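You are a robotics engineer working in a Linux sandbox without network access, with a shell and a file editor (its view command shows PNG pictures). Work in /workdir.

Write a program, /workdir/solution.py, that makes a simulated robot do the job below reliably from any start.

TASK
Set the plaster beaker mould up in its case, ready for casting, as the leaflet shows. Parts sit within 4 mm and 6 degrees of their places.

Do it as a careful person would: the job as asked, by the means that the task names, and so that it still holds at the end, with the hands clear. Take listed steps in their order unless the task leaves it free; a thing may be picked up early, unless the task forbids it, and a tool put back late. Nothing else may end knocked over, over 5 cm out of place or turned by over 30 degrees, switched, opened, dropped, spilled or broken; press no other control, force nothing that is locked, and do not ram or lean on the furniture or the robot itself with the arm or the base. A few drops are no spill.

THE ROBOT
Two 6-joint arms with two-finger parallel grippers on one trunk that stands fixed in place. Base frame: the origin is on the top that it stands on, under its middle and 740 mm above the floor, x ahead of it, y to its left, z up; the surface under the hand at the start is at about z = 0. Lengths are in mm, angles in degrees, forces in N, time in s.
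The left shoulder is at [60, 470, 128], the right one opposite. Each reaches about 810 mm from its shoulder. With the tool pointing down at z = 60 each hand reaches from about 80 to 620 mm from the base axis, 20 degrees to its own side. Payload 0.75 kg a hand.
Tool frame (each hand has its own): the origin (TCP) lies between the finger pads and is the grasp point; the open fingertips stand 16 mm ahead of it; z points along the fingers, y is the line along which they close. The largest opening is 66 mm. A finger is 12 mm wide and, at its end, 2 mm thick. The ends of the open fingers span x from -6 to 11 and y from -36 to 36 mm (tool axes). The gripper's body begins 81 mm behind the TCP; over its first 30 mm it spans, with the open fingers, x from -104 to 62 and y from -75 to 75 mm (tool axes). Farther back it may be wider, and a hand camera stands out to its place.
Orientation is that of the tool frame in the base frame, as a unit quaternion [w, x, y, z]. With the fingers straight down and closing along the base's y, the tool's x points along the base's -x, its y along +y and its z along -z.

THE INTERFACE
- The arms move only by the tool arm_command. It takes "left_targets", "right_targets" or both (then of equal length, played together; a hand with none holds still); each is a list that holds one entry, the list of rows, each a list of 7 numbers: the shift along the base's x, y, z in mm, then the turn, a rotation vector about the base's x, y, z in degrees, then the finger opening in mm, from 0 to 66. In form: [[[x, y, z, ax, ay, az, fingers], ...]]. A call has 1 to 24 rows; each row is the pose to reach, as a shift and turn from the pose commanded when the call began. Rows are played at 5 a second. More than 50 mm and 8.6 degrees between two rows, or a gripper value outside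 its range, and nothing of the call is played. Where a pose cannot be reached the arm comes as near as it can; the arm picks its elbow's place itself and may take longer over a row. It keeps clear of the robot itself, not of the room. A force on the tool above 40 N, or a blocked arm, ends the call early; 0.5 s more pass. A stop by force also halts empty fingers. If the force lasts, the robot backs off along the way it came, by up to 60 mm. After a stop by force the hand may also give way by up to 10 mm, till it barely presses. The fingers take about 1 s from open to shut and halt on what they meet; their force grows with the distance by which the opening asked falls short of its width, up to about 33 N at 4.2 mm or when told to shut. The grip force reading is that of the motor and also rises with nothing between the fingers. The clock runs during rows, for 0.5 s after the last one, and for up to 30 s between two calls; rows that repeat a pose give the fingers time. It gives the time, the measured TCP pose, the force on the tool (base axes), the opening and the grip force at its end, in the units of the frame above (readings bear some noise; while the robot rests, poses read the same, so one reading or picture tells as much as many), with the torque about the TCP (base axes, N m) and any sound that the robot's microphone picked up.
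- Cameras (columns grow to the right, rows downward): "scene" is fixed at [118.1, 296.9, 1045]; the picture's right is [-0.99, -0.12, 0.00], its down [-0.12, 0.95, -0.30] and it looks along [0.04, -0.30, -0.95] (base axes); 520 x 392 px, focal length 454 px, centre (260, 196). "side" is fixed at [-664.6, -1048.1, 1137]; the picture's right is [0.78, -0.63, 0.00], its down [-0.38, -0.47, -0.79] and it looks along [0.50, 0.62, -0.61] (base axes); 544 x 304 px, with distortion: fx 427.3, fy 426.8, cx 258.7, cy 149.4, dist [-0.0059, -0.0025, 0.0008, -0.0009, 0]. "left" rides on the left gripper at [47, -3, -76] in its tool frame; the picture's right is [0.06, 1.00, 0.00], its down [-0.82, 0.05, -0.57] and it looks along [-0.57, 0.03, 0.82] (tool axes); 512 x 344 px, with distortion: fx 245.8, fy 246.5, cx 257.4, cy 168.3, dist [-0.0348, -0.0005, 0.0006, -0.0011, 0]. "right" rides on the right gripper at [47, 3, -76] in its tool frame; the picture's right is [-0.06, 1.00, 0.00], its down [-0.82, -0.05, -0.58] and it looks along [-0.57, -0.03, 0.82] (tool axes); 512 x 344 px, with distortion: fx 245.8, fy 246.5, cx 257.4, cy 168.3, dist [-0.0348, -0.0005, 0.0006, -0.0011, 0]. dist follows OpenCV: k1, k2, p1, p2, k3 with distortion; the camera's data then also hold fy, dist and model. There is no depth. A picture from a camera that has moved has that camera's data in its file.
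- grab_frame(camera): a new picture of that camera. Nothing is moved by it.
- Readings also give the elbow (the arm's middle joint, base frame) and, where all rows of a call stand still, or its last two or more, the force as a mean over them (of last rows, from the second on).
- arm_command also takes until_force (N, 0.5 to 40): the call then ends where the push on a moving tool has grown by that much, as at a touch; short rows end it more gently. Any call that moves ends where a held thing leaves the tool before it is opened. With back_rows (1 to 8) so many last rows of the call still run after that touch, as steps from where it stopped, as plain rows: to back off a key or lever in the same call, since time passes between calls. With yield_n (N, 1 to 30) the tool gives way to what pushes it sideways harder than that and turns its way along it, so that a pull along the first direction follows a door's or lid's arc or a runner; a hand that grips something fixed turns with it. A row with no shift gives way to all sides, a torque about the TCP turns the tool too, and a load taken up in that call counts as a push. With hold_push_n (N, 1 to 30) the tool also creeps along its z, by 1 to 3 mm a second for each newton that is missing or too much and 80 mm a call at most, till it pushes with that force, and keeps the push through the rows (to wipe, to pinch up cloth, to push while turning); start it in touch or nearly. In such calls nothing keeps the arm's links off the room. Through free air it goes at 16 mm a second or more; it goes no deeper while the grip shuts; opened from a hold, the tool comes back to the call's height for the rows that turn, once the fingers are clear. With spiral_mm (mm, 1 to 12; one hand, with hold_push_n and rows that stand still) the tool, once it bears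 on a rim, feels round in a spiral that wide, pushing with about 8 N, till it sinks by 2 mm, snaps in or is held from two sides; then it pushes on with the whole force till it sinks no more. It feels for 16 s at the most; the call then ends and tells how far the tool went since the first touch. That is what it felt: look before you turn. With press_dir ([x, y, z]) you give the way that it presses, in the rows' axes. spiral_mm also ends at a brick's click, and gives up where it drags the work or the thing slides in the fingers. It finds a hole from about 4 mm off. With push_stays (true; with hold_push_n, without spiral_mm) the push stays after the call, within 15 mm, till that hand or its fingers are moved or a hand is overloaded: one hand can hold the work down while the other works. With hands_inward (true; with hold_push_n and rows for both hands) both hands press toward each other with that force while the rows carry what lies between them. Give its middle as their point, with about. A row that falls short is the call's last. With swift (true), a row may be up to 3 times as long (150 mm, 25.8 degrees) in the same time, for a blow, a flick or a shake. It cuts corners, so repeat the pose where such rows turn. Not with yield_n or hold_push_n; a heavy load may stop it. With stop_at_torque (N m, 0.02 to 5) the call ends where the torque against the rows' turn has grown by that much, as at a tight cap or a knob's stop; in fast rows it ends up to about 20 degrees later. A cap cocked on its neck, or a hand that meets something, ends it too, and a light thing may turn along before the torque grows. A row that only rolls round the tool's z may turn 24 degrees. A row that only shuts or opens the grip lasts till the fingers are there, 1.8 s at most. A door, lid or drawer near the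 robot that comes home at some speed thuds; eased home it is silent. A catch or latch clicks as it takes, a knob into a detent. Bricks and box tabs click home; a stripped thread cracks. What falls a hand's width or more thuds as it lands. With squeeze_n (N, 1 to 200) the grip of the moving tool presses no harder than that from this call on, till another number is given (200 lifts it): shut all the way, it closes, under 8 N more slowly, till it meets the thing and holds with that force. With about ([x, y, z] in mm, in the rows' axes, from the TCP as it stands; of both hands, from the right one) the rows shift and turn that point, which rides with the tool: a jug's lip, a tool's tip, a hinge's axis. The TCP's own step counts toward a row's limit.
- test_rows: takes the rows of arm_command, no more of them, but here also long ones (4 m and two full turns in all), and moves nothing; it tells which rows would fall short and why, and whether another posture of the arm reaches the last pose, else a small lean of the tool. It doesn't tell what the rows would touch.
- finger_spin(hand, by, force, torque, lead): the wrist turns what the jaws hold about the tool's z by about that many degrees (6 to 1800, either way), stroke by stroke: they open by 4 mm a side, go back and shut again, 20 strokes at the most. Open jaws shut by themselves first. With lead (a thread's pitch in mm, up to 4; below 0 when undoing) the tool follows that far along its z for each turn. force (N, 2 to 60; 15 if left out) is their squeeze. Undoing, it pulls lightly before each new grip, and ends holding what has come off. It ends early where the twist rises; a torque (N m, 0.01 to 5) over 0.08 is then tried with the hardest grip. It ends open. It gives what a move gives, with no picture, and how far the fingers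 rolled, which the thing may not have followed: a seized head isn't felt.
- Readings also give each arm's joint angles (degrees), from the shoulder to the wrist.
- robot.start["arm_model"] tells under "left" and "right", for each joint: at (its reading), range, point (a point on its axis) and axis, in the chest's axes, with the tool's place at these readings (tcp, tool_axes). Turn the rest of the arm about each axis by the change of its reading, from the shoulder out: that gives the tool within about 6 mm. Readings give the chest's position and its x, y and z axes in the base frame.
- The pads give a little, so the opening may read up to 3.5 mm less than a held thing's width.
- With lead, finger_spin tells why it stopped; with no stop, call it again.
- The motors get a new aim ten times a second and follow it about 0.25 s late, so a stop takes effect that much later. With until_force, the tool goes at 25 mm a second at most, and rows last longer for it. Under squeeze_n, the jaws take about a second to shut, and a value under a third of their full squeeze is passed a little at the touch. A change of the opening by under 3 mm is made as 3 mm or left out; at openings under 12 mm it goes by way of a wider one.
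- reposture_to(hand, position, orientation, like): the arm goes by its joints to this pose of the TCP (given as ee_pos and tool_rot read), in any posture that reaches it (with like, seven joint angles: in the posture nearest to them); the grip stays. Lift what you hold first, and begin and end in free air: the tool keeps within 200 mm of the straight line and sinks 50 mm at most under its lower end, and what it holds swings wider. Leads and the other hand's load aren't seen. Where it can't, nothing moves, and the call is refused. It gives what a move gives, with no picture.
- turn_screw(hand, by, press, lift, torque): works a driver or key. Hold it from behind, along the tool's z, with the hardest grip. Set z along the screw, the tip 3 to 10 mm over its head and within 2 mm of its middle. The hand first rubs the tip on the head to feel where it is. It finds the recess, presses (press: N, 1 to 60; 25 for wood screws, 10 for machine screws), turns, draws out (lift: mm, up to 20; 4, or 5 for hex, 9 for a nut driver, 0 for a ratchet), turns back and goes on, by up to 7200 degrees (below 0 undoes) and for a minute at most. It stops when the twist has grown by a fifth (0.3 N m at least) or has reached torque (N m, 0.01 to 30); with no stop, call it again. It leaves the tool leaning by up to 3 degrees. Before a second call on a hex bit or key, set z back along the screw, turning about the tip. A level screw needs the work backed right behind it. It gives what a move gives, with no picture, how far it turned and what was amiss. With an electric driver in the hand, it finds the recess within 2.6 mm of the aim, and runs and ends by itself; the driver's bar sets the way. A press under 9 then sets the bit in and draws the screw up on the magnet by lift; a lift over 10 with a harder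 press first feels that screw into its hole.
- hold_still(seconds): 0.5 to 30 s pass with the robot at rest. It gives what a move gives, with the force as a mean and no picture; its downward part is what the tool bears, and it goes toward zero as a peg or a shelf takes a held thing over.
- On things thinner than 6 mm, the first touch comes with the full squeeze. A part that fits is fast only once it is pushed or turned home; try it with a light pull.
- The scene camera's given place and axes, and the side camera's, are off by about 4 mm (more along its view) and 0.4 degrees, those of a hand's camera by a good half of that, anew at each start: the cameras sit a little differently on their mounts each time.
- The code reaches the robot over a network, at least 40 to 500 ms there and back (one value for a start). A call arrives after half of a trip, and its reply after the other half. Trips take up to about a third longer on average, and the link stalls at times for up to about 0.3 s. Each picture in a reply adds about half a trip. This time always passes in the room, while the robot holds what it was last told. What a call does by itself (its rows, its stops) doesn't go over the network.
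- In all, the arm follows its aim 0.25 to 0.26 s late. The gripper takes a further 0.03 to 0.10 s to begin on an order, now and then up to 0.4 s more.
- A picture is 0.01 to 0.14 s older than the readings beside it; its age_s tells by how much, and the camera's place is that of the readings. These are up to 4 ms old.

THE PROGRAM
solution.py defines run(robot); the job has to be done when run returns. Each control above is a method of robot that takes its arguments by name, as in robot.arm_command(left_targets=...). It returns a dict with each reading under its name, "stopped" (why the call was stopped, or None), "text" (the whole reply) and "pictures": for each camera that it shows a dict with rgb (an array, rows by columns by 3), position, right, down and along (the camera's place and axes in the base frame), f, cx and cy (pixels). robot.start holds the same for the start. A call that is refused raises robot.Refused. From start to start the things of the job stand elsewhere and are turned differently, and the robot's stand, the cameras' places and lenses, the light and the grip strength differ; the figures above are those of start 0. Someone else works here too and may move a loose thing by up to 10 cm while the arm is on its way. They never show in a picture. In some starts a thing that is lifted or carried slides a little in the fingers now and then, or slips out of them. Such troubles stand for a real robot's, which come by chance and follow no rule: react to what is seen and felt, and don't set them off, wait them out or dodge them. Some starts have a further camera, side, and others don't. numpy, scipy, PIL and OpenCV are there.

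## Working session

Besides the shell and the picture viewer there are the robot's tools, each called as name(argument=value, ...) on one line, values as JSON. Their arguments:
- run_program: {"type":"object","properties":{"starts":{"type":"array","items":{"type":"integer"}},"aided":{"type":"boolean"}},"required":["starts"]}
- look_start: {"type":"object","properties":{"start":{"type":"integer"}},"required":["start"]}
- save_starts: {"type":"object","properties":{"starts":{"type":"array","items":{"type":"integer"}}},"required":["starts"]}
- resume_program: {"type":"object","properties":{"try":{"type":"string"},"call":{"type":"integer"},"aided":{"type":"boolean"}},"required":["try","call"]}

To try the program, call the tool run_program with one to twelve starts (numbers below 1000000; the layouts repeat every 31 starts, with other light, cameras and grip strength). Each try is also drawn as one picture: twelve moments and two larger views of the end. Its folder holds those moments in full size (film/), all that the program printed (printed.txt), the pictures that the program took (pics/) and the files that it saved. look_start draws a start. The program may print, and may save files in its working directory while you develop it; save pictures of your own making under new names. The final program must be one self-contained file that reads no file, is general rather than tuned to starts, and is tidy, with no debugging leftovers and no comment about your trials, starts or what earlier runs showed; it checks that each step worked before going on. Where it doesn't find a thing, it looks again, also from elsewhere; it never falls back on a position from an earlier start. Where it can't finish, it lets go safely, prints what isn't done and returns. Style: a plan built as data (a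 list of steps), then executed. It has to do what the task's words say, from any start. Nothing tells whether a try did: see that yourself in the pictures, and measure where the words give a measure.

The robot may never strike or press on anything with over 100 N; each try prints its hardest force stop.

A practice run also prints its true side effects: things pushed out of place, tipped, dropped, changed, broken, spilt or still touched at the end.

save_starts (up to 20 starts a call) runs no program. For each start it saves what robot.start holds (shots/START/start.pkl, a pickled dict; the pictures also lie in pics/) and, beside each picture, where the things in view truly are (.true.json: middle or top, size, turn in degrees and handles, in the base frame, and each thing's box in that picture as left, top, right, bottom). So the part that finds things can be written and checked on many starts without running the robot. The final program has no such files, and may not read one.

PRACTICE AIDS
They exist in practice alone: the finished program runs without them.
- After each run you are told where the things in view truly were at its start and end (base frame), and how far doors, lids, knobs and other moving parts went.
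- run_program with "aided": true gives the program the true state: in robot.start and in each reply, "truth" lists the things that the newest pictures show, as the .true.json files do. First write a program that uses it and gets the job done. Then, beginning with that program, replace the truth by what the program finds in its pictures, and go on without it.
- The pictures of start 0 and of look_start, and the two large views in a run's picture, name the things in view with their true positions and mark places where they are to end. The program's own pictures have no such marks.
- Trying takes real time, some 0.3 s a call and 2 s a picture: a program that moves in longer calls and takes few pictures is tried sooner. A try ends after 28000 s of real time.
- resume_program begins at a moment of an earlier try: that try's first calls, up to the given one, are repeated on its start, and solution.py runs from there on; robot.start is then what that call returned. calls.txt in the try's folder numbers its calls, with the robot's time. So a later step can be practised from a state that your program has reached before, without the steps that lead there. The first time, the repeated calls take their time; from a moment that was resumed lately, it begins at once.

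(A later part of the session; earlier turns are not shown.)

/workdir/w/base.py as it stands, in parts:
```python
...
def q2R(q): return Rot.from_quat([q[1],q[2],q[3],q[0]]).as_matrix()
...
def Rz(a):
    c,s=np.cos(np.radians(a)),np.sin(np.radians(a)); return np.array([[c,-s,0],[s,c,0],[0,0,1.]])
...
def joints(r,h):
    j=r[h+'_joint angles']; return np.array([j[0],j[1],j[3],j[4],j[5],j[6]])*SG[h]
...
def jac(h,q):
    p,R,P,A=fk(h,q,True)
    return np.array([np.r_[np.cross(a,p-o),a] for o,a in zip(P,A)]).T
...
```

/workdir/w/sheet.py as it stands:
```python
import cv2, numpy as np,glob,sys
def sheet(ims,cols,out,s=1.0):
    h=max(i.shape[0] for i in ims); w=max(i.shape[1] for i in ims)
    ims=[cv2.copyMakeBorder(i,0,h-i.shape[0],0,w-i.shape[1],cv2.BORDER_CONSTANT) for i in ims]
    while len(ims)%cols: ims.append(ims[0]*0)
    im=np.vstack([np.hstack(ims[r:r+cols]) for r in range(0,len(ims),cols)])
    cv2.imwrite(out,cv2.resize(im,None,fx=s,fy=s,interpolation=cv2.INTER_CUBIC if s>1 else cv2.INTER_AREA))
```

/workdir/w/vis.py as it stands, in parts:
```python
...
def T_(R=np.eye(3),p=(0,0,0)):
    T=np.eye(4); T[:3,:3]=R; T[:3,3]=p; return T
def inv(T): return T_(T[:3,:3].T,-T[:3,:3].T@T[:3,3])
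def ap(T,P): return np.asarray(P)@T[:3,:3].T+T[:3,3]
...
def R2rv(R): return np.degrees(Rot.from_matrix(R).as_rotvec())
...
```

View /workdir/w/a.png

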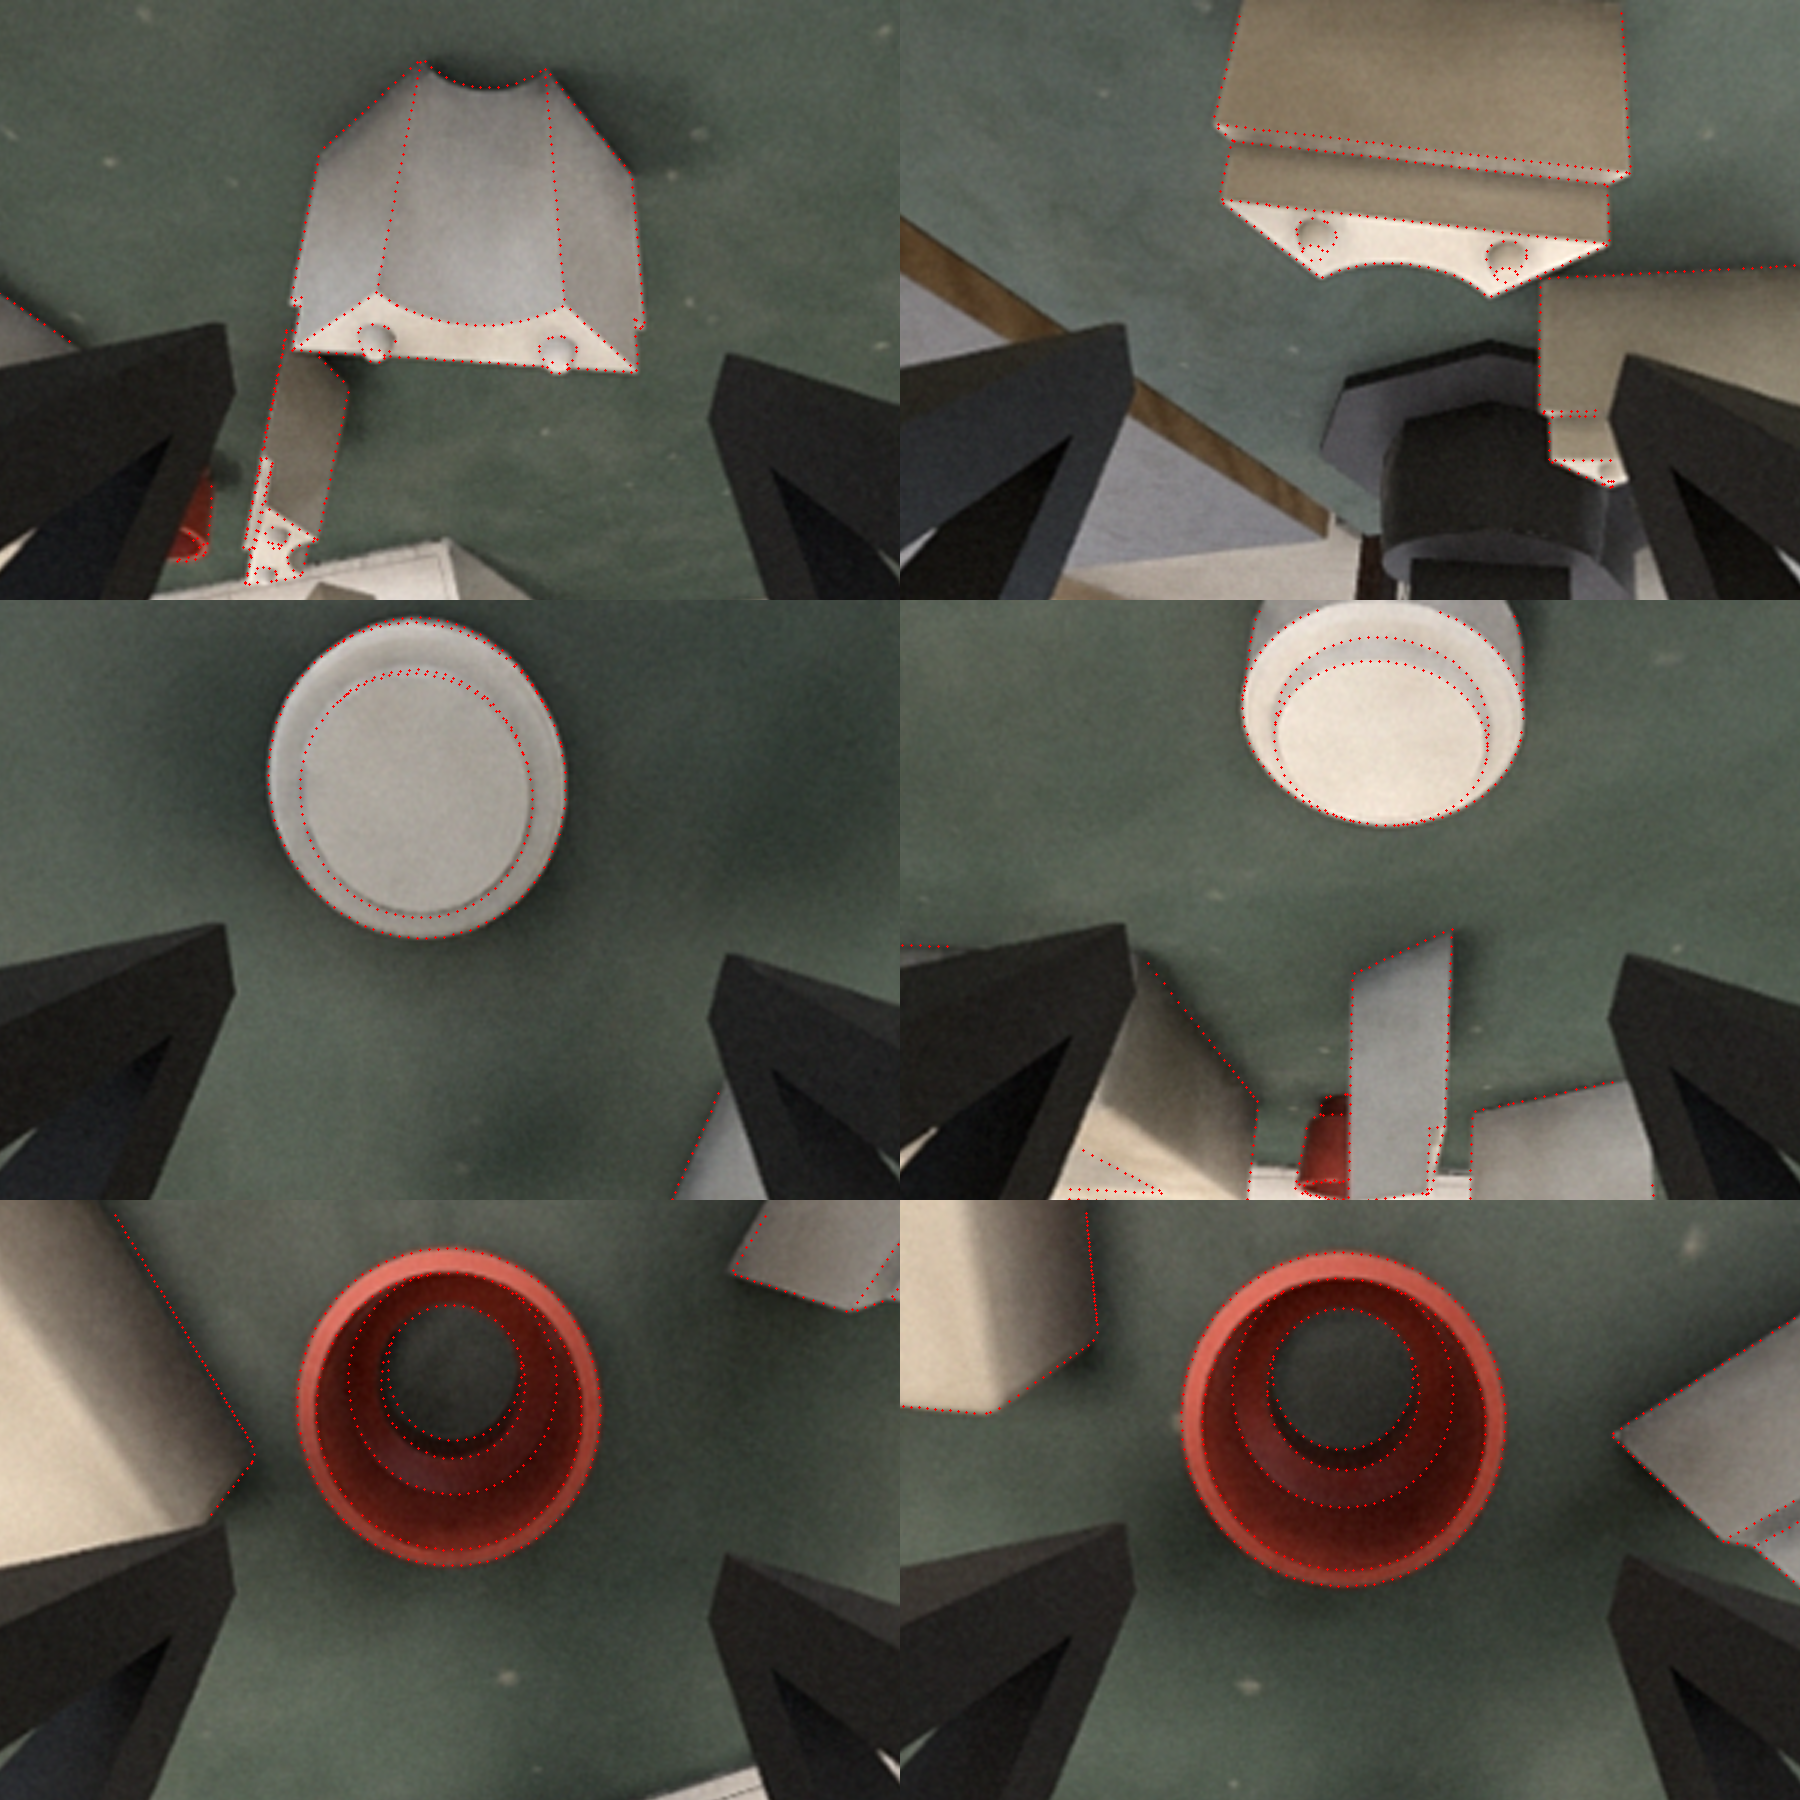

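View /workdir/w/b.png

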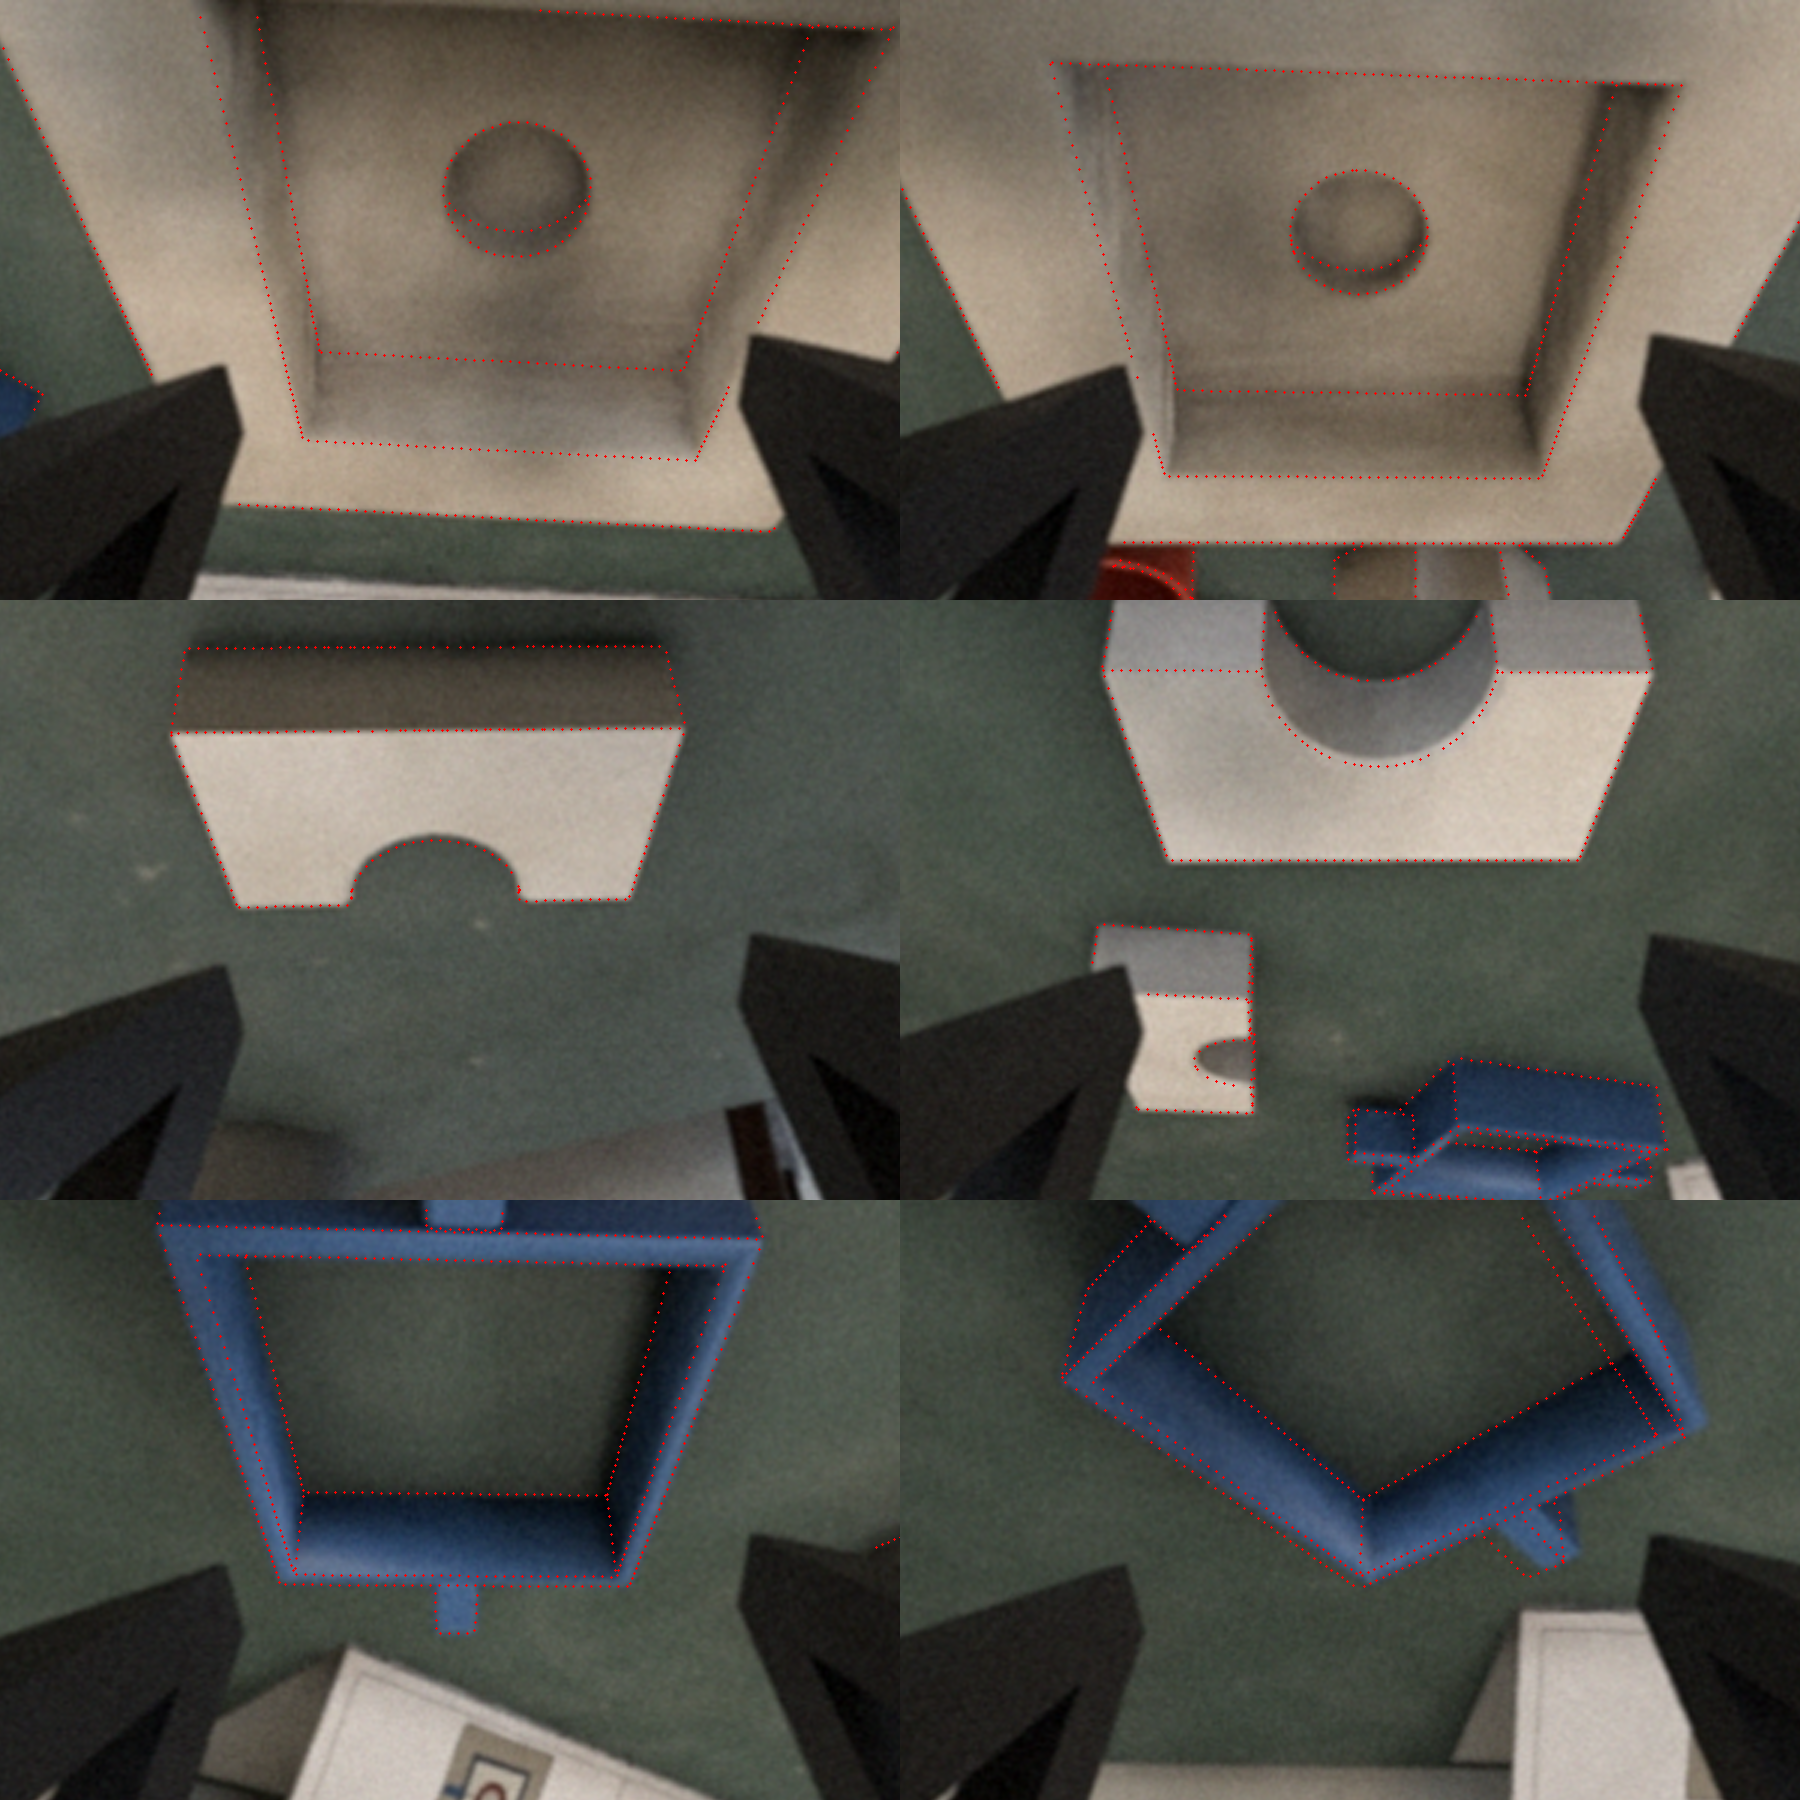

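```bash
cd /workdir; cat > w/t6.py <<'E'
exec(open('w/vis.py').read())
np.set_printoptions(precision=2,suppress=True,linewidth=220,sign=' ',floatmode='fixed')
Ts,Os,V=pickle.load(open('w/ba.pkl','rb'))
# nominal mount
for c in('left','right'):
  for run in sorted({x['run'] for x in V}):
    g=[x for x in V if x['run']==run and x['c']==c]
    Ms=[inv(T_(q2R(x['l'][c+'_tool_rot']),x['l'][c+'_ee_pos']))@x['T0'] for x in g]
    print(c,run,np.mean([m[:3,3] for m in Ms],0),np.std([m[:3,3] for m in Ms],0),np.mean([R2rv(m[:3,:3]) for m in Ms],0),np.std([R2rv(m[:3,:3]) for m in Ms],0))
for run in ('007_start1','007_start15'):
  for c in('left','right'):
    g=[x for x in V if x['run']==run and x['c']==c]; print(run,c)
    for x in g:
        E=x['T']@inv(x['T0']); p=np.array(x['l'][c+'_ee_pos']); R=q2R(x['l'][c+'_tool_rot']); q=joints(x['l'],c); rv=R2rv(E[:3,:3]); dp=ap(E,p)-p
        A=Rz(q[0]); J=jac(c,q); dq=np.degrees(np.linalg.solve(J,np.r_[dp,np.radians(rv)]))
        print(np.round(q).astype(int),'dp',A.T@dp,'rv',A.T@rv,'tool',R.T@rv,'dq',dq,round(x['q'],2),np.sqrt(np.diag(x['C']))[3:].max().round(2))
E
python3 w/t6.py
```

```text
left 006_start20 [ 48.60  -2.64 -75.33] [ 0.34  0.24  0.23] [-28.07 -26.48  83.67] [ 0.08  0.05  0.07]
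left 007_start1 [ 48.24  -2.67 -76.40] [ 0.18  0.19  0.12] [-28.09 -26.41  83.64] [ 0.07  0.06  0.05]
left 007_start10 [ 48.22  -2.63 -76.43] [ 0.15  0.18  0.16] [-28.08 -26.48  83.68] [ 0.05  0.06  0.05]
left 007_start15 [ 48.15  -2.70 -76.52] [ 0.17  0.24  0.14] [-28.03 -26.39  83.63] [ 0.07  0.06  0.05]
left 007_start5 [ 48.24  -2.66 -76.47] [ 0.19  0.18  0.18] [-28.07 -26.47  83.57] [ 0.09  0.09  0.06]
right 006_start20 [ 47.55   1.38 -75.59] [ 0.35  0.23  0.34] [-26.86 -28.58  90.22] [ 0.06  0.07  0.05]
right 007_start1 [ 47.30   1.42 -76.54] [ 0.12  0.16  0.16] [-26.89 -28.55  90.20] [ 0.07  0.07  0.03]
right 007_start10 [ 47.26   1.46 -76.55] [ 0.11  0.19  0.14] [-26.84 -28.56  90.22] [ 0.05  0.07  0.06]
right 007_start15 [ 47.27   1.41 -76.54] [ 0.17  0.13  0.20] [-26.91 -28.50  90.21] [ 0.07  0.07  0.05]
right 007_start5 [ 47.32   1.39 -76.55] [ 0.19  0.15  0.18] [-26.84 -28.48  90.16] [ 0.07  0.10  0.06]
007_start1 left
[-60  32  40 -10 109  -9] dp [  6.10 -10.98   3.52] rv [-1.85 -3.04  2.06] tool [ 2.21 -3.11 -1.54] dq [-0.53 -1.71  2.44 -1.74 -4.22 -2.50] 0.77 0.07
[-66  10  70   7 110  78] dp [  2.81 -10.26  -0.62] rv [-1.38 -3.76  1.16] tool [-3.13 -2.39 -1.36] dq [-0.69 -1.98  2.32 -1.95 -3.79 -2.74] 0.79 0.11
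[-67  42  26   6 112  46] dp [  5.56 -10.04   2.55] rv [-1.51 -3.48  1.05] tool [-1.23 -3.47 -1.41] dq [-0.52 -3.46  5.91 -1.87 -5.67 -2.88] 0.89 0.08
[-24  -6  98 -24  96  98] dp [-0.49 -5.15  1.07] rv [-1.58 -2.48  3.11] tool [-3.73 -1.36 -1.62] dq [ 0.21 -2.38  2.62 -1.82 -3.64 -1.52] 0.81 0.07
[-74  34  55  13  84 -11] dp [  8.59 -10.68   3.55] rv [-2.14 -3.55  1.17] tool [ 2.47 -2.75 -2.20] dq [-0.44 -0.64  0.38 -1.86 -2.82 -2.36] 0.83 0.07
[-59  -5 104  -7  80 -64] dp [ 6.85 -8.38  2.20] rv [-2.17 -3.30  2.51] tool [ 4.15  0.43 -2.11] dq [-0.18 -1.08  0.99 -2.23 -3.47 -1.91] 0.87 0.09
[-49  10  94 -25  63  46] dp [ 4.15 -6.45  6.57] rv [-1.76 -2.30  3.52] tool [-1.36 -3.42 -2.69] dq [-0.57 -1.51  1.65 -1.60 -3.72 -2.42] 0.73 0.06
[-75   5  89  10  97 -25] dp [  7.42 -11.66  -1.50] rv [-1.71 -3.69  1.37] tool [ 3.27 -2.25 -1.63] dq [-0.74 -0.83  0.68 -2.18 -3.15 -2.58] 0.73 0.08
[-78  45  36  20  99 -53] dp [ 9.89 -7.60  2.32] rv [-2.09 -3.79  0.63] tool [ 3.96 -0.15 -1.86] dq [-0.07 -0.47 -0.10 -2.28 -2.68 -2.07] 0.76 0.06
[-47   5  94   8  72 -81] dp [ 5.11 -6.97  2.36] rv [-2.36 -3.20  1.71] tool [ 3.26  1.45 -2.45] dq [ 0.03 -1.00  0.95 -2.05 -2.95 -1.79] 0.91 0.22
[-63  32  60 -10  79 -95] dp [ 7.42 -6.28  6.29] rv [-2.39 -3.23  2.46] tool [ 3.43  2.35 -2.22] dq [ 0.04 -1.27  1.61 -2.12 -3.94 -1.70] 0.87 0.06
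[-43 -12 101 -12  84 126] dp [-0.73 -7.20  2.13] rv [-1.90 -3.34  2.51] tool [-4.05  0.85 -2.00] dq [-0.34 -2.59  2.68 -1.64 -3.94 -2.15] 0.82 0.09
[-65  36  50  -2  89  31] dp [  5.88 -10.76   4.27] rv [-1.83 -3.31  1.97] tool [-0.32 -3.74 -2.02] dq [-0.55 -1.68  2.37 -1.59 -4.08 -2.51] 0.87 0.09
[ -74   14   83   33   92 -103] dp [ 7.08 -7.65 -1.96] rv [-2.16 -3.82  0.16] tool [ 2.68  2.92 -1.90] dq [-0.18 -0.81  0.40 -2.27 -2.82 -1.92] 0.91 0.1
[-56  42  37 -14  98 107] dp [ 1.26 -8.82  4.73] rv [-1.70 -3.34  2.57] tool [-4.19 -0.23 -1.76] dq [-0.36 -4.93  8.47 -1.33 -7.46 -1.45] 0.81 0.08
[ -65    3   76   -4  102 -105] dp [ 7.55 -6.83  2.96] rv [-2.40 -3.27  1.88] tool [ 2.70  3.19 -1.60] dq [ 0.25 -0.77  0.45 -2.44 -3.10 -1.89] 0.83 0.19
[-71  45  35   9  98  47] dp [  5.85 -10.82   2.89] rv [-1.64 -3.63  1.25] tool [-1.31 -3.52 -1.82] dq [-0.55 -2.48  3.95 -1.72 -4.74 -2.82] 0.89 0.06
[-38  -7  92  -6  85 -30] dp [ 4.01 -7.78  4.11] rv [-2.12 -2.87  2.15] tool [ 3.07 -1.81 -2.15] dq [-0.31 -1.22  0.99 -1.73 -2.90 -2.33] 0.73 0.13
[-62  40  37  -8 100 -43] dp [ 7.24 -9.10  4.50] rv [-2.09 -3.13  2.09] tool [ 3.75 -1.26 -1.72] dq [-0.24 -1.68  2.48 -1.90 -4.29 -2.16] 0.86 0.07
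[-47  14  90 -27  62  90] dp [ 1.07 -5.71  6.09] rv [-1.48 -2.62  3.72] tool [-3.80 -1.31 -2.59] dq [-0.63 -2.32  3.06 -1.51 -4.74 -2.13] 0.72 0.07
[-63  44  32  -5 101 -78] dp [ 7.49 -8.15  4.54] rv [-2.01 -3.37  1.85] tool [ 3.86  1.05 -1.68] dq [-0.16 -2.04  3.15 -1.85 -4.68 -2.10] 0.82 0.1
[ -67   19   63    1  111 -118] dp [ 6.75 -6.37 -0.44] rv [-1.95 -3.54  1.71] tool [ 1.97  3.70 -1.30] dq [ 0.20 -1.14  1.25 -2.43 -3.61 -1.98] 0.86 0.12
007_start1 right
[ 68  31  48  -3 108  59] dp [-0.43  2.41  0.27] rv [ 1.22 -0.07 -0.31] tool [-0.68  1.05  0.17] dq [-0.22 -0.16  0.17  1.29 -0.06  0.35] 0.89 0.06
[  44   -3  109   -1   90 -111] dp [-1.73 -2.09 -1.08] rv [ 1.30 -0.30 -0.98] tool [ 0.81 -1.31  0.61] dq [-1.27 -0.45  0.66  1.18 -0.52 -0.61] 0.92 0.1
[ 79 -15 114 -16  62  47] dp [-1.76  3.14 -1.43] rv [ 1.28 -0.04 -0.72] tool [-0.60  0.80  1.08] dq [-0.03 -0.23  0.29  1.13  0.04  0.54] 0.83 0.07
[  52   35   44    6  106 -103] dp [-0.99 -2.87  0.55] rv [ 1.23 -0.17 -0.56] tool [ 0.54 -1.19  0.41] dq [-0.81 -0.59  0.99  1.24 -0.57 -0.08] 0.84 0.06
[  46   36   32   15  114 -129] dp [ 0.78 -2.28  1.61] rv [ 1.04 -0.25 -0.27] tool [ 0.95 -0.53  0.17] dq [-0.67  0.03 -0.21  1.12 -0.07  0.02] 0.89 0.09
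[ 65  34  54  -4 101 -11] dp [-2.89  0.56  0.81] rv [ 1.17 -0.11 -0.52] tool [-1.20 -0.30  0.35] dq [-0.41 -0.85  1.25  1.20 -0.49  0.19] 0.86 0.06
[65 28 67 -5 88 -7] dp [-3.21  0.88  0.37] rv [ 1.12 -0.12 -0.72] tool [-1.14 -0.21  0.66] dq [-0.36 -0.79  1.17  1.13 -0.47  0.29] 0.8 0.05
[ 52  14  86  15  76  14] dp [-1.79  2.29  2.39] rv [ 0.98  0.07 -1.02] tool [-0.91  0.07  1.08] dq [-0.10 -0.52  0.45  0.93 -0.05  0.77] 0.83 0.07
[ 72   0 105 -15  59  15] dp [-3.12  0.83 -1.02] rv [ 1.35 -0.05 -0.75] tool [-1.04  0.33  1.09] dq [-0.46 -0.49  0.60  1.39 -0.17 -0.02] 0.82 0.06
[ 23  -9 112   9  90 -90] dp [-1.20 -1.65 -0.28] rv [ 1.19 -0.18 -0.92] tool [ 0.28 -1.36  0.61] dq [-1.19 -0.40  0.56  1.10 -0.26 -0.57] 0.81 0.06
[ 64  44  36  -2 113  20] dp [-1.92  1.11  0.78] rv [ 1.19 -0.13 -0.30] tool [-1.19  0.32  0.04] dq [-0.33 -0.95  1.56  1.26 -0.73  0.23] 0.88 0.05
[  44   26   66   18   91 -128] dp [-0.11 -1.04  1.52] rv [ 0.94 -0.15 -0.91] tool [ 0.93 -0.51  0.78] dq [-0.51 -0.37  0.50  0.95 -0.39  0.27] 0.85 0.07
[ 29   8  91  34  83 -86] dp [-0.17 -0.68  1.35] rv [ 0.98  0.10 -1.13] tool [ 0.37 -1.08  0.98] dq [-0.51 -0.37  0.61  1.04 -0.37  0.29] 0.81 0.07
[67 31 57 -6 98 50] dp [-1.23  2.33 -0.02] rv [ 1.19 -0.09 -0.49] tool [-0.83  0.93  0.35] dq [-0.22 -0.35  0.51  1.23 -0.22  0.32] 0.84 0.07
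[ 58  13  78  -2  82 -94] dp [-0.87 -2.61 -0.06] rv [ 1.33 -0.12 -0.53] tool [ 0.20 -1.24  0.71] dq [-0.94 -0.25  0.35  1.39 -0.23 -0.41] 0.88 0.07
[ 66  16  70  11  74 -33] dp [-1.85 -1.10  0.64] rv [ 1.34  0.03 -0.56] tool [-0.84 -0.67  0.97] dq [-0.62 -0.46  0.71  1.34 -0.22 -0.01] 0.95 0.1
[  52   21   62    7   93 -122] dp [ 0.12 -2.06  0.72] rv [ 1.15 -0.23 -0.48] tool [ 0.85 -0.79  0.53] dq [-0.74 -0.20  0.27  1.17 -0.28 -0.15] 0.92 0.08
[  66   21   52    0  105   76] dp [ 0.80  2.14  0.83] rv [ 1.22 -0.02 -0.22] tool [-0.31  1.17  0.27] dq [-0.26  0.27 -0.59  1.27  0.29  0.33] 0.89 0.08
[ 61  -4 105   7  64  33] dp [-1.08  2.28  1.02] rv [ 1.20  0.06 -0.85] tool [-0.78  0.48  1.16] dq [-0.15 -0.24  0.15  1.07  0.09  0.55] 0.83 0.08
[ 55   7  98  12  59   2] dp [-1.93  1.56  0.82] rv [ 1.09  0.01 -1.07] tool [-0.76 -0.11  1.32] dq [-0.15 -0.47  0.59  0.95 -0.23  0.67] 0.82 0.06
[  58   22   54    9  103   66] dp [ 0.14  2.48  1.88] rv [ 1.22 -0.02 -0.34] tool [-0.60  1.06  0.35] dq [-0.22  0.06 -0.32  1.26  0.18  0.47] 0.89 0.08
[ 50 -24 114  -4  91 -48] dp [-3.31  0.11 -0.33] rv [ 1.21 -0.23 -0.53] tool [-0.69 -1.03  0.51] dq [-1.02 -0.76  0.59  1.20 -0.09 -0.48] 0.85 0.07
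007_start15 left
[-67  41  22   8 117  28] dp [ 4.50 -4.76  0.57] rv [ 0.26 -1.21 -1.90] tool [-0.83 -1.21  1.73] dq [-0.64 -0.25  0.38  0.19 -1.50  1.16] 0.89 0.1
[ -37  -10   94    7   90 -111] dp [ 3.04 -0.59  1.80] rv [-0.21 -0.92 -1.97] tool [ 0.92  0.81  1.80] dq [ 0.17 -0.14 -0.15 -0.44 -0.88  2.00] 0.93 0.24
[-67  40  41   2  94 -72] dp [ 4.50 -3.73  0.68] rv [ 0.12 -1.59 -1.90] tool [ 1.59 -0.46  1.84] dq [-0.39 -0.44  0.75 -0.01 -1.94  1.45] 0.85 0.06
[-71  32  60  11  82 -28] dp [ 4.99 -3.97  1.07] rv [ 0.06 -1.25 -2.24] tool [ 0.90 -1.42  1.95] dq [-0.37 -0.21  0.24 -0.10 -1.63  1.59] 0.87 0.05
[-74  37  50  15  92 -38] dp [ 5.17 -3.98  0.92] rv [-0.03 -1.14 -2.27] tool [ 1.15 -1.26  1.88] dq [-0.40 -0.22  0.22 -0.09 -1.60  1.50] 0.82 0.05
[-34  11  94 -21  88  79] dp [ 1.45 -2.47 -1.72] rv [-0.05 -2.10 -1.43] tool [-1.47 -0.03  2.07] dq [-0.47 -0.61  0.91  0.14 -1.90  1.75] 0.82 0.05
[-50  27  48 -16 100  21] dp [ 3.67 -3.75  0.68] rv [ 0.05 -1.82 -1.34] tool [-0.49 -1.28  1.80] dq [-0.42 -0.31  0.47  0.05 -1.64  1.45] 0.83 0.1
[ -66   17   69   10   87 -114] dp [ 4.50 -3.82  0.80] rv [ 0.24 -1.27 -2.11] tool [ 1.48  0.67  1.87] dq [-0.48 -0.25  0.35  0.05 -1.64  1.37] 0.93 0.08
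[-65  32  37   3 105  21] dp [ 5.03 -4.62  0.76] rv [ 0.40 -1.39 -1.87] tool [-0.70 -1.34  1.82] dq [-0.62 -0.04  0.03  0.25 -1.46  1.27] 0.91 0.09
[-64  -7  92   6  98 -14] dp [ 3.62 -3.62  0.16] rv [-0.15 -1.39 -2.06] tool [ 0.43 -1.54  1.90] dq [-0.63 -0.36  0.29 -0.08 -1.46  1.27] 0.83 0.08
[-58  22  67  -6  79  44] dp [ 5.02 -4.53  1.32] rv [ 0.45 -1.51 -1.65] tool [-0.95 -0.91  1.86] dq [-0.59  0.12 -0.26  0.19 -1.25  1.23] 0.84 0.07
[-45  27  62 -12  93 -70] dp [ 2.11 -3.35 -0.89] rv [ 0.02 -1.94 -1.62] tool [ 1.43 -0.61  1.99] dq [-0.42 -0.79  1.41  0.09 -2.24  1.72] 0.92 0.07
[-60  13  80   0  73  41] dp [ 5.09 -4.52  2.01] rv [ 0.50 -1.34 -1.85] tool [-0.91 -0.99  1.92] dq [-0.62  0.10 -0.31  0.19 -1.13  1.26] 0.81 0.08
[-48 -10 102  -6  82 -16] dp [ 2.63 -3.07  0.44] rv [ 0.28 -1.78 -1.83] tool [ 0.41 -1.52  2.02] dq [-0.61 -0.53  0.58  0.10 -1.69  1.40] 0.91 0.07
[-74  22  65  15  80 -66] dp [ 5.29 -3.20  2.07] rv [ 0.24 -1.10 -2.19] tool [ 1.56 -0.49  1.84] dq [-0.28 -0.04 -0.13 -0.14 -1.38  1.64] 0.85 0.09
[-68  -9 105  -7  85  28] dp [ 4.21 -4.12 -0.04] rv [-0.02 -1.81 -1.78] tool [-0.73 -1.41  1.98] dq [-0.76 -0.25  0.25 -0.02 -1.68  1.23] 0.89 0.06
[-50   1 106 -24  48  39] dp [ 2.46 -2.96  2.07] rv [ 1.09 -2.00 -1.20] tool [-0.92 -1.17  2.10] dq [-0.70 -0.39  0.45  0.29 -1.81  1.34] 0.83 0.08
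[-59  37  31  -9 110 -22] dp [ 4.12 -4.84  0.34] rv [ 0.07 -1.76 -1.58] tool [ 0.46 -1.44  1.82] dq [-0.56 -0.53  0.91  0.16 -1.97  1.38] 0.91 0.08
[-52  36  42 -12 102  42] dp [ 3.97 -4.91 -0.22] rv [ 0.05 -1.72 -1.52] tool [-1.02 -0.93  1.84] dq [-0.57 -0.31  0.56  0.14 -1.74  1.36] 0.81 0.09
[-42   2 102  -9  79  81] dp [ 2.25 -2.54 -0.27] rv [ 0.15 -1.71 -1.85] tool [-1.43 -0.05  2.08] dq [-0.53 -0.49  0.60  0.16 -1.61  1.55] 0.85 0.06
[-65  23  54  -6  91 -76] dp [ 4.23 -3.67  1.35] rv [ 0.34 -1.82 -1.67] tool [ 1.59 -0.36  1.89] dq [-0.44 -0.35  0.52  0.08 -1.85  1.48] 0.91 0.09
[-64   8  94  15  67 -60] dp [ 4.07 -3.68  1.46] rv [-0.12 -1.18 -2.22] tool [ 1.69 -0.47  1.80] dq [-0.24 -0.33  0.30 -0.41 -1.61  1.74] 0.81 0.13
007_start15 right
[ 58  16  75   1  86 -15] dp [ 0.57  2.05  0.31] rv [-6.08 -0.10  2.09] tool [ 5.77  1.45 -2.44] dq [ 2.98  0.07 -0.22 -6.13  0.04  0.92] 0.86 0.08
[ 42 -27 118  10  83 -32] dp [-1.53 -6.17 -1.58] rv [-6.05 -0.45  2.27] tool [ 4.96  3.01 -2.86] dq [ 3.62 -0.36 -0.07 -6.19 -0.27  1.51] 0.79 0.1
[ 58  19  78   6  78  57] dp [ 5.03  2.67 -0.72] rv [-5.83  0.22  2.75] tool [ 3.40 -4.45 -3.19] dq [ 2.78  1.35 -2.35 -5.96  1.13  0.89] 0.82 0.06
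[ 64  17  73   0  72  25] dp [ 3.11  5.20  0.50] rv [-5.84  0.17  2.10] tool [ 4.48 -1.96 -3.84] dq [ 2.85  0.77 -1.26 -6.09  0.66  0.79] 0.86 0.1
[ 74  -2  96 -13  76  34] dp [ 7.41  1.10  4.73] rv [-5.69  0.53  2.50] tool [ 4.24 -2.87 -3.57] dq [ 3.06  1.37 -1.73 -5.81  1.07  0.67] 0.83 0.11
[ 53  28  48 -11  99  74] dp [ 7.64  4.57  4.56] rv [-5.60  0.15  0.90] tool [ 1.26 -5.36 -1.35] dq [ 2.76  2.38 -4.14 -5.87  1.97  0.09] 0.96 0.18
[  48   28   46   15  110   10] dp [ 2.20  5.36 -2.92] rv [-5.84 -0.04  0.53] tool [ 5.85 -0.48  0.00] dq [ 2.98  0.98 -2.06 -5.90  0.80  1.09] 0.86 0.1
[  4 -18 106  14  94 100] dp [  1.60 -12.05  -2.65] rv [-4.02 -1.27  2.06] tool [-1.39 -3.91 -2.18] dq [ 0.38 -0.18 -0.00 -4.09 -0.61 -2.06] 0.91 0.41
[  63   38   38    0  105  123] dp [ 7.97  0.49  1.25] rv [-5.26  0.01  0.85] tool [-2.87 -4.43 -0.76] dq [ 2.08  3.38 -6.33 -5.43  2.95 -0.12] 0.87 0.09
[ 55 -14 100  -1  93 -72] dp [-0.29 -8.02  1.68] rv [-5.78 -0.41  1.88] tool [ 2.15  5.34 -1.98] dq [ 2.43 -0.33  0.07 -5.79 -0.15  0.16] 0.87 0.11
[ 58  21  63   3  94  33] dp [ 4.23  3.35 -0.02] rv [-5.87  0.05  1.51] tool [ 4.94 -3.07 -1.72] dq [ 2.93  1.14 -1.96 -5.94  0.83  0.79] 0.93 0.1
[ 48  -2  96   5  96 -57] dp [-1.07 -5.55  0.44] rv [-5.84 -0.41  2.61] tool [ 3.54  5.10 -1.58] dq [ 2.62 -0.35 -0.05 -5.78 -0.04  0.45] 0.85 0.13
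[ 63  36  42  -1 105  91] dp [ 8.25  2.27  1.00] rv [-5.46  0.17  0.98] tool [ 0.06 -5.51 -0.67] dq [ 2.38  3.18 -5.73 -5.58  2.72  0.17] 0.91 0.06
[ 67  28  60   6  68 -39] dp [-1.76  4.77 -3.49] rv [-5.85 -0.21  1.74] tool [ 3.59  2.90 -4.01] dq [ 2.42 -0.46  1.07 -6.02 -0.87  0.40] 0.89 0.09
[ 51  17  86  15  68 -45] dp [-3.78  2.06 -3.81] rv [-5.94 -0.18  3.19] tool [ 3.58  4.01 -4.08] dq [ 2.64 -0.37  0.36 -6.22 -0.37  0.82] 0.79 0.08
[77  4 91 -7 97 89] dp [ 9.58 -4.95  3.88] rv [-5.10  0.06  2.62] tool [-0.05 -5.55 -1.44] dq [ 2.15  1.62 -2.40 -5.13  0.84 -0.07] 0.73 0.09
[ 78  26  67 -24  88 116] dp [ 11.82   1.14   7.82] rv [-5.35  0.36  2.58] tool [-2.90 -4.65 -2.31] dq [ 2.17  2.09 -3.43 -5.35  1.53 -0.74] 0.81 0.06
[  -5   10   97   11   98 -128] dp [-3.40 -9.64 -0.88] rv [-5.22 -1.10  3.50] tool [-3.25  5.38 -1.09] dq [ 1.67 -1.03  0.57 -5.58 -0.58 -0.35] 0.82 0.06
[  52   36   41    3  105 -114] dp [-0.08 -2.21  0.05] rv [-5.48 -0.51  0.79] tool [-1.85  5.21 -0.61] dq [ 1.88 -0.55  0.77 -5.64 -0.72 -0.20] 0.88 0.1
[ 62  37  43  -7 110 -31] dp [ 0.93  3.44  3.01] rv [-5.75 -0.06  1.28] tool [ 5.21  2.74 -0.21] dq [ 2.61  0.11 -0.33 -5.78  0.20  0.32] 0.84 0.08
[ 44  25  70  16  90 -58] dp [-3.34 -0.13 -3.28] rv [-6.03 -0.22  2.35] tool [ 2.99  5.43 -1.88] dq [ 2.47 -0.45  0.22 -6.01 -0.17  0.62] 0.86 0.06
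[  44   35   42   14  104 -127] dp [ 0.92 -2.70 -3.45] rv [-5.51 -0.28  0.65] tool [-3.43  4.34 -0.54] dq [ 1.79  0.25 -0.62 -5.65  0.11 -0.07] 0.85 0.09
```

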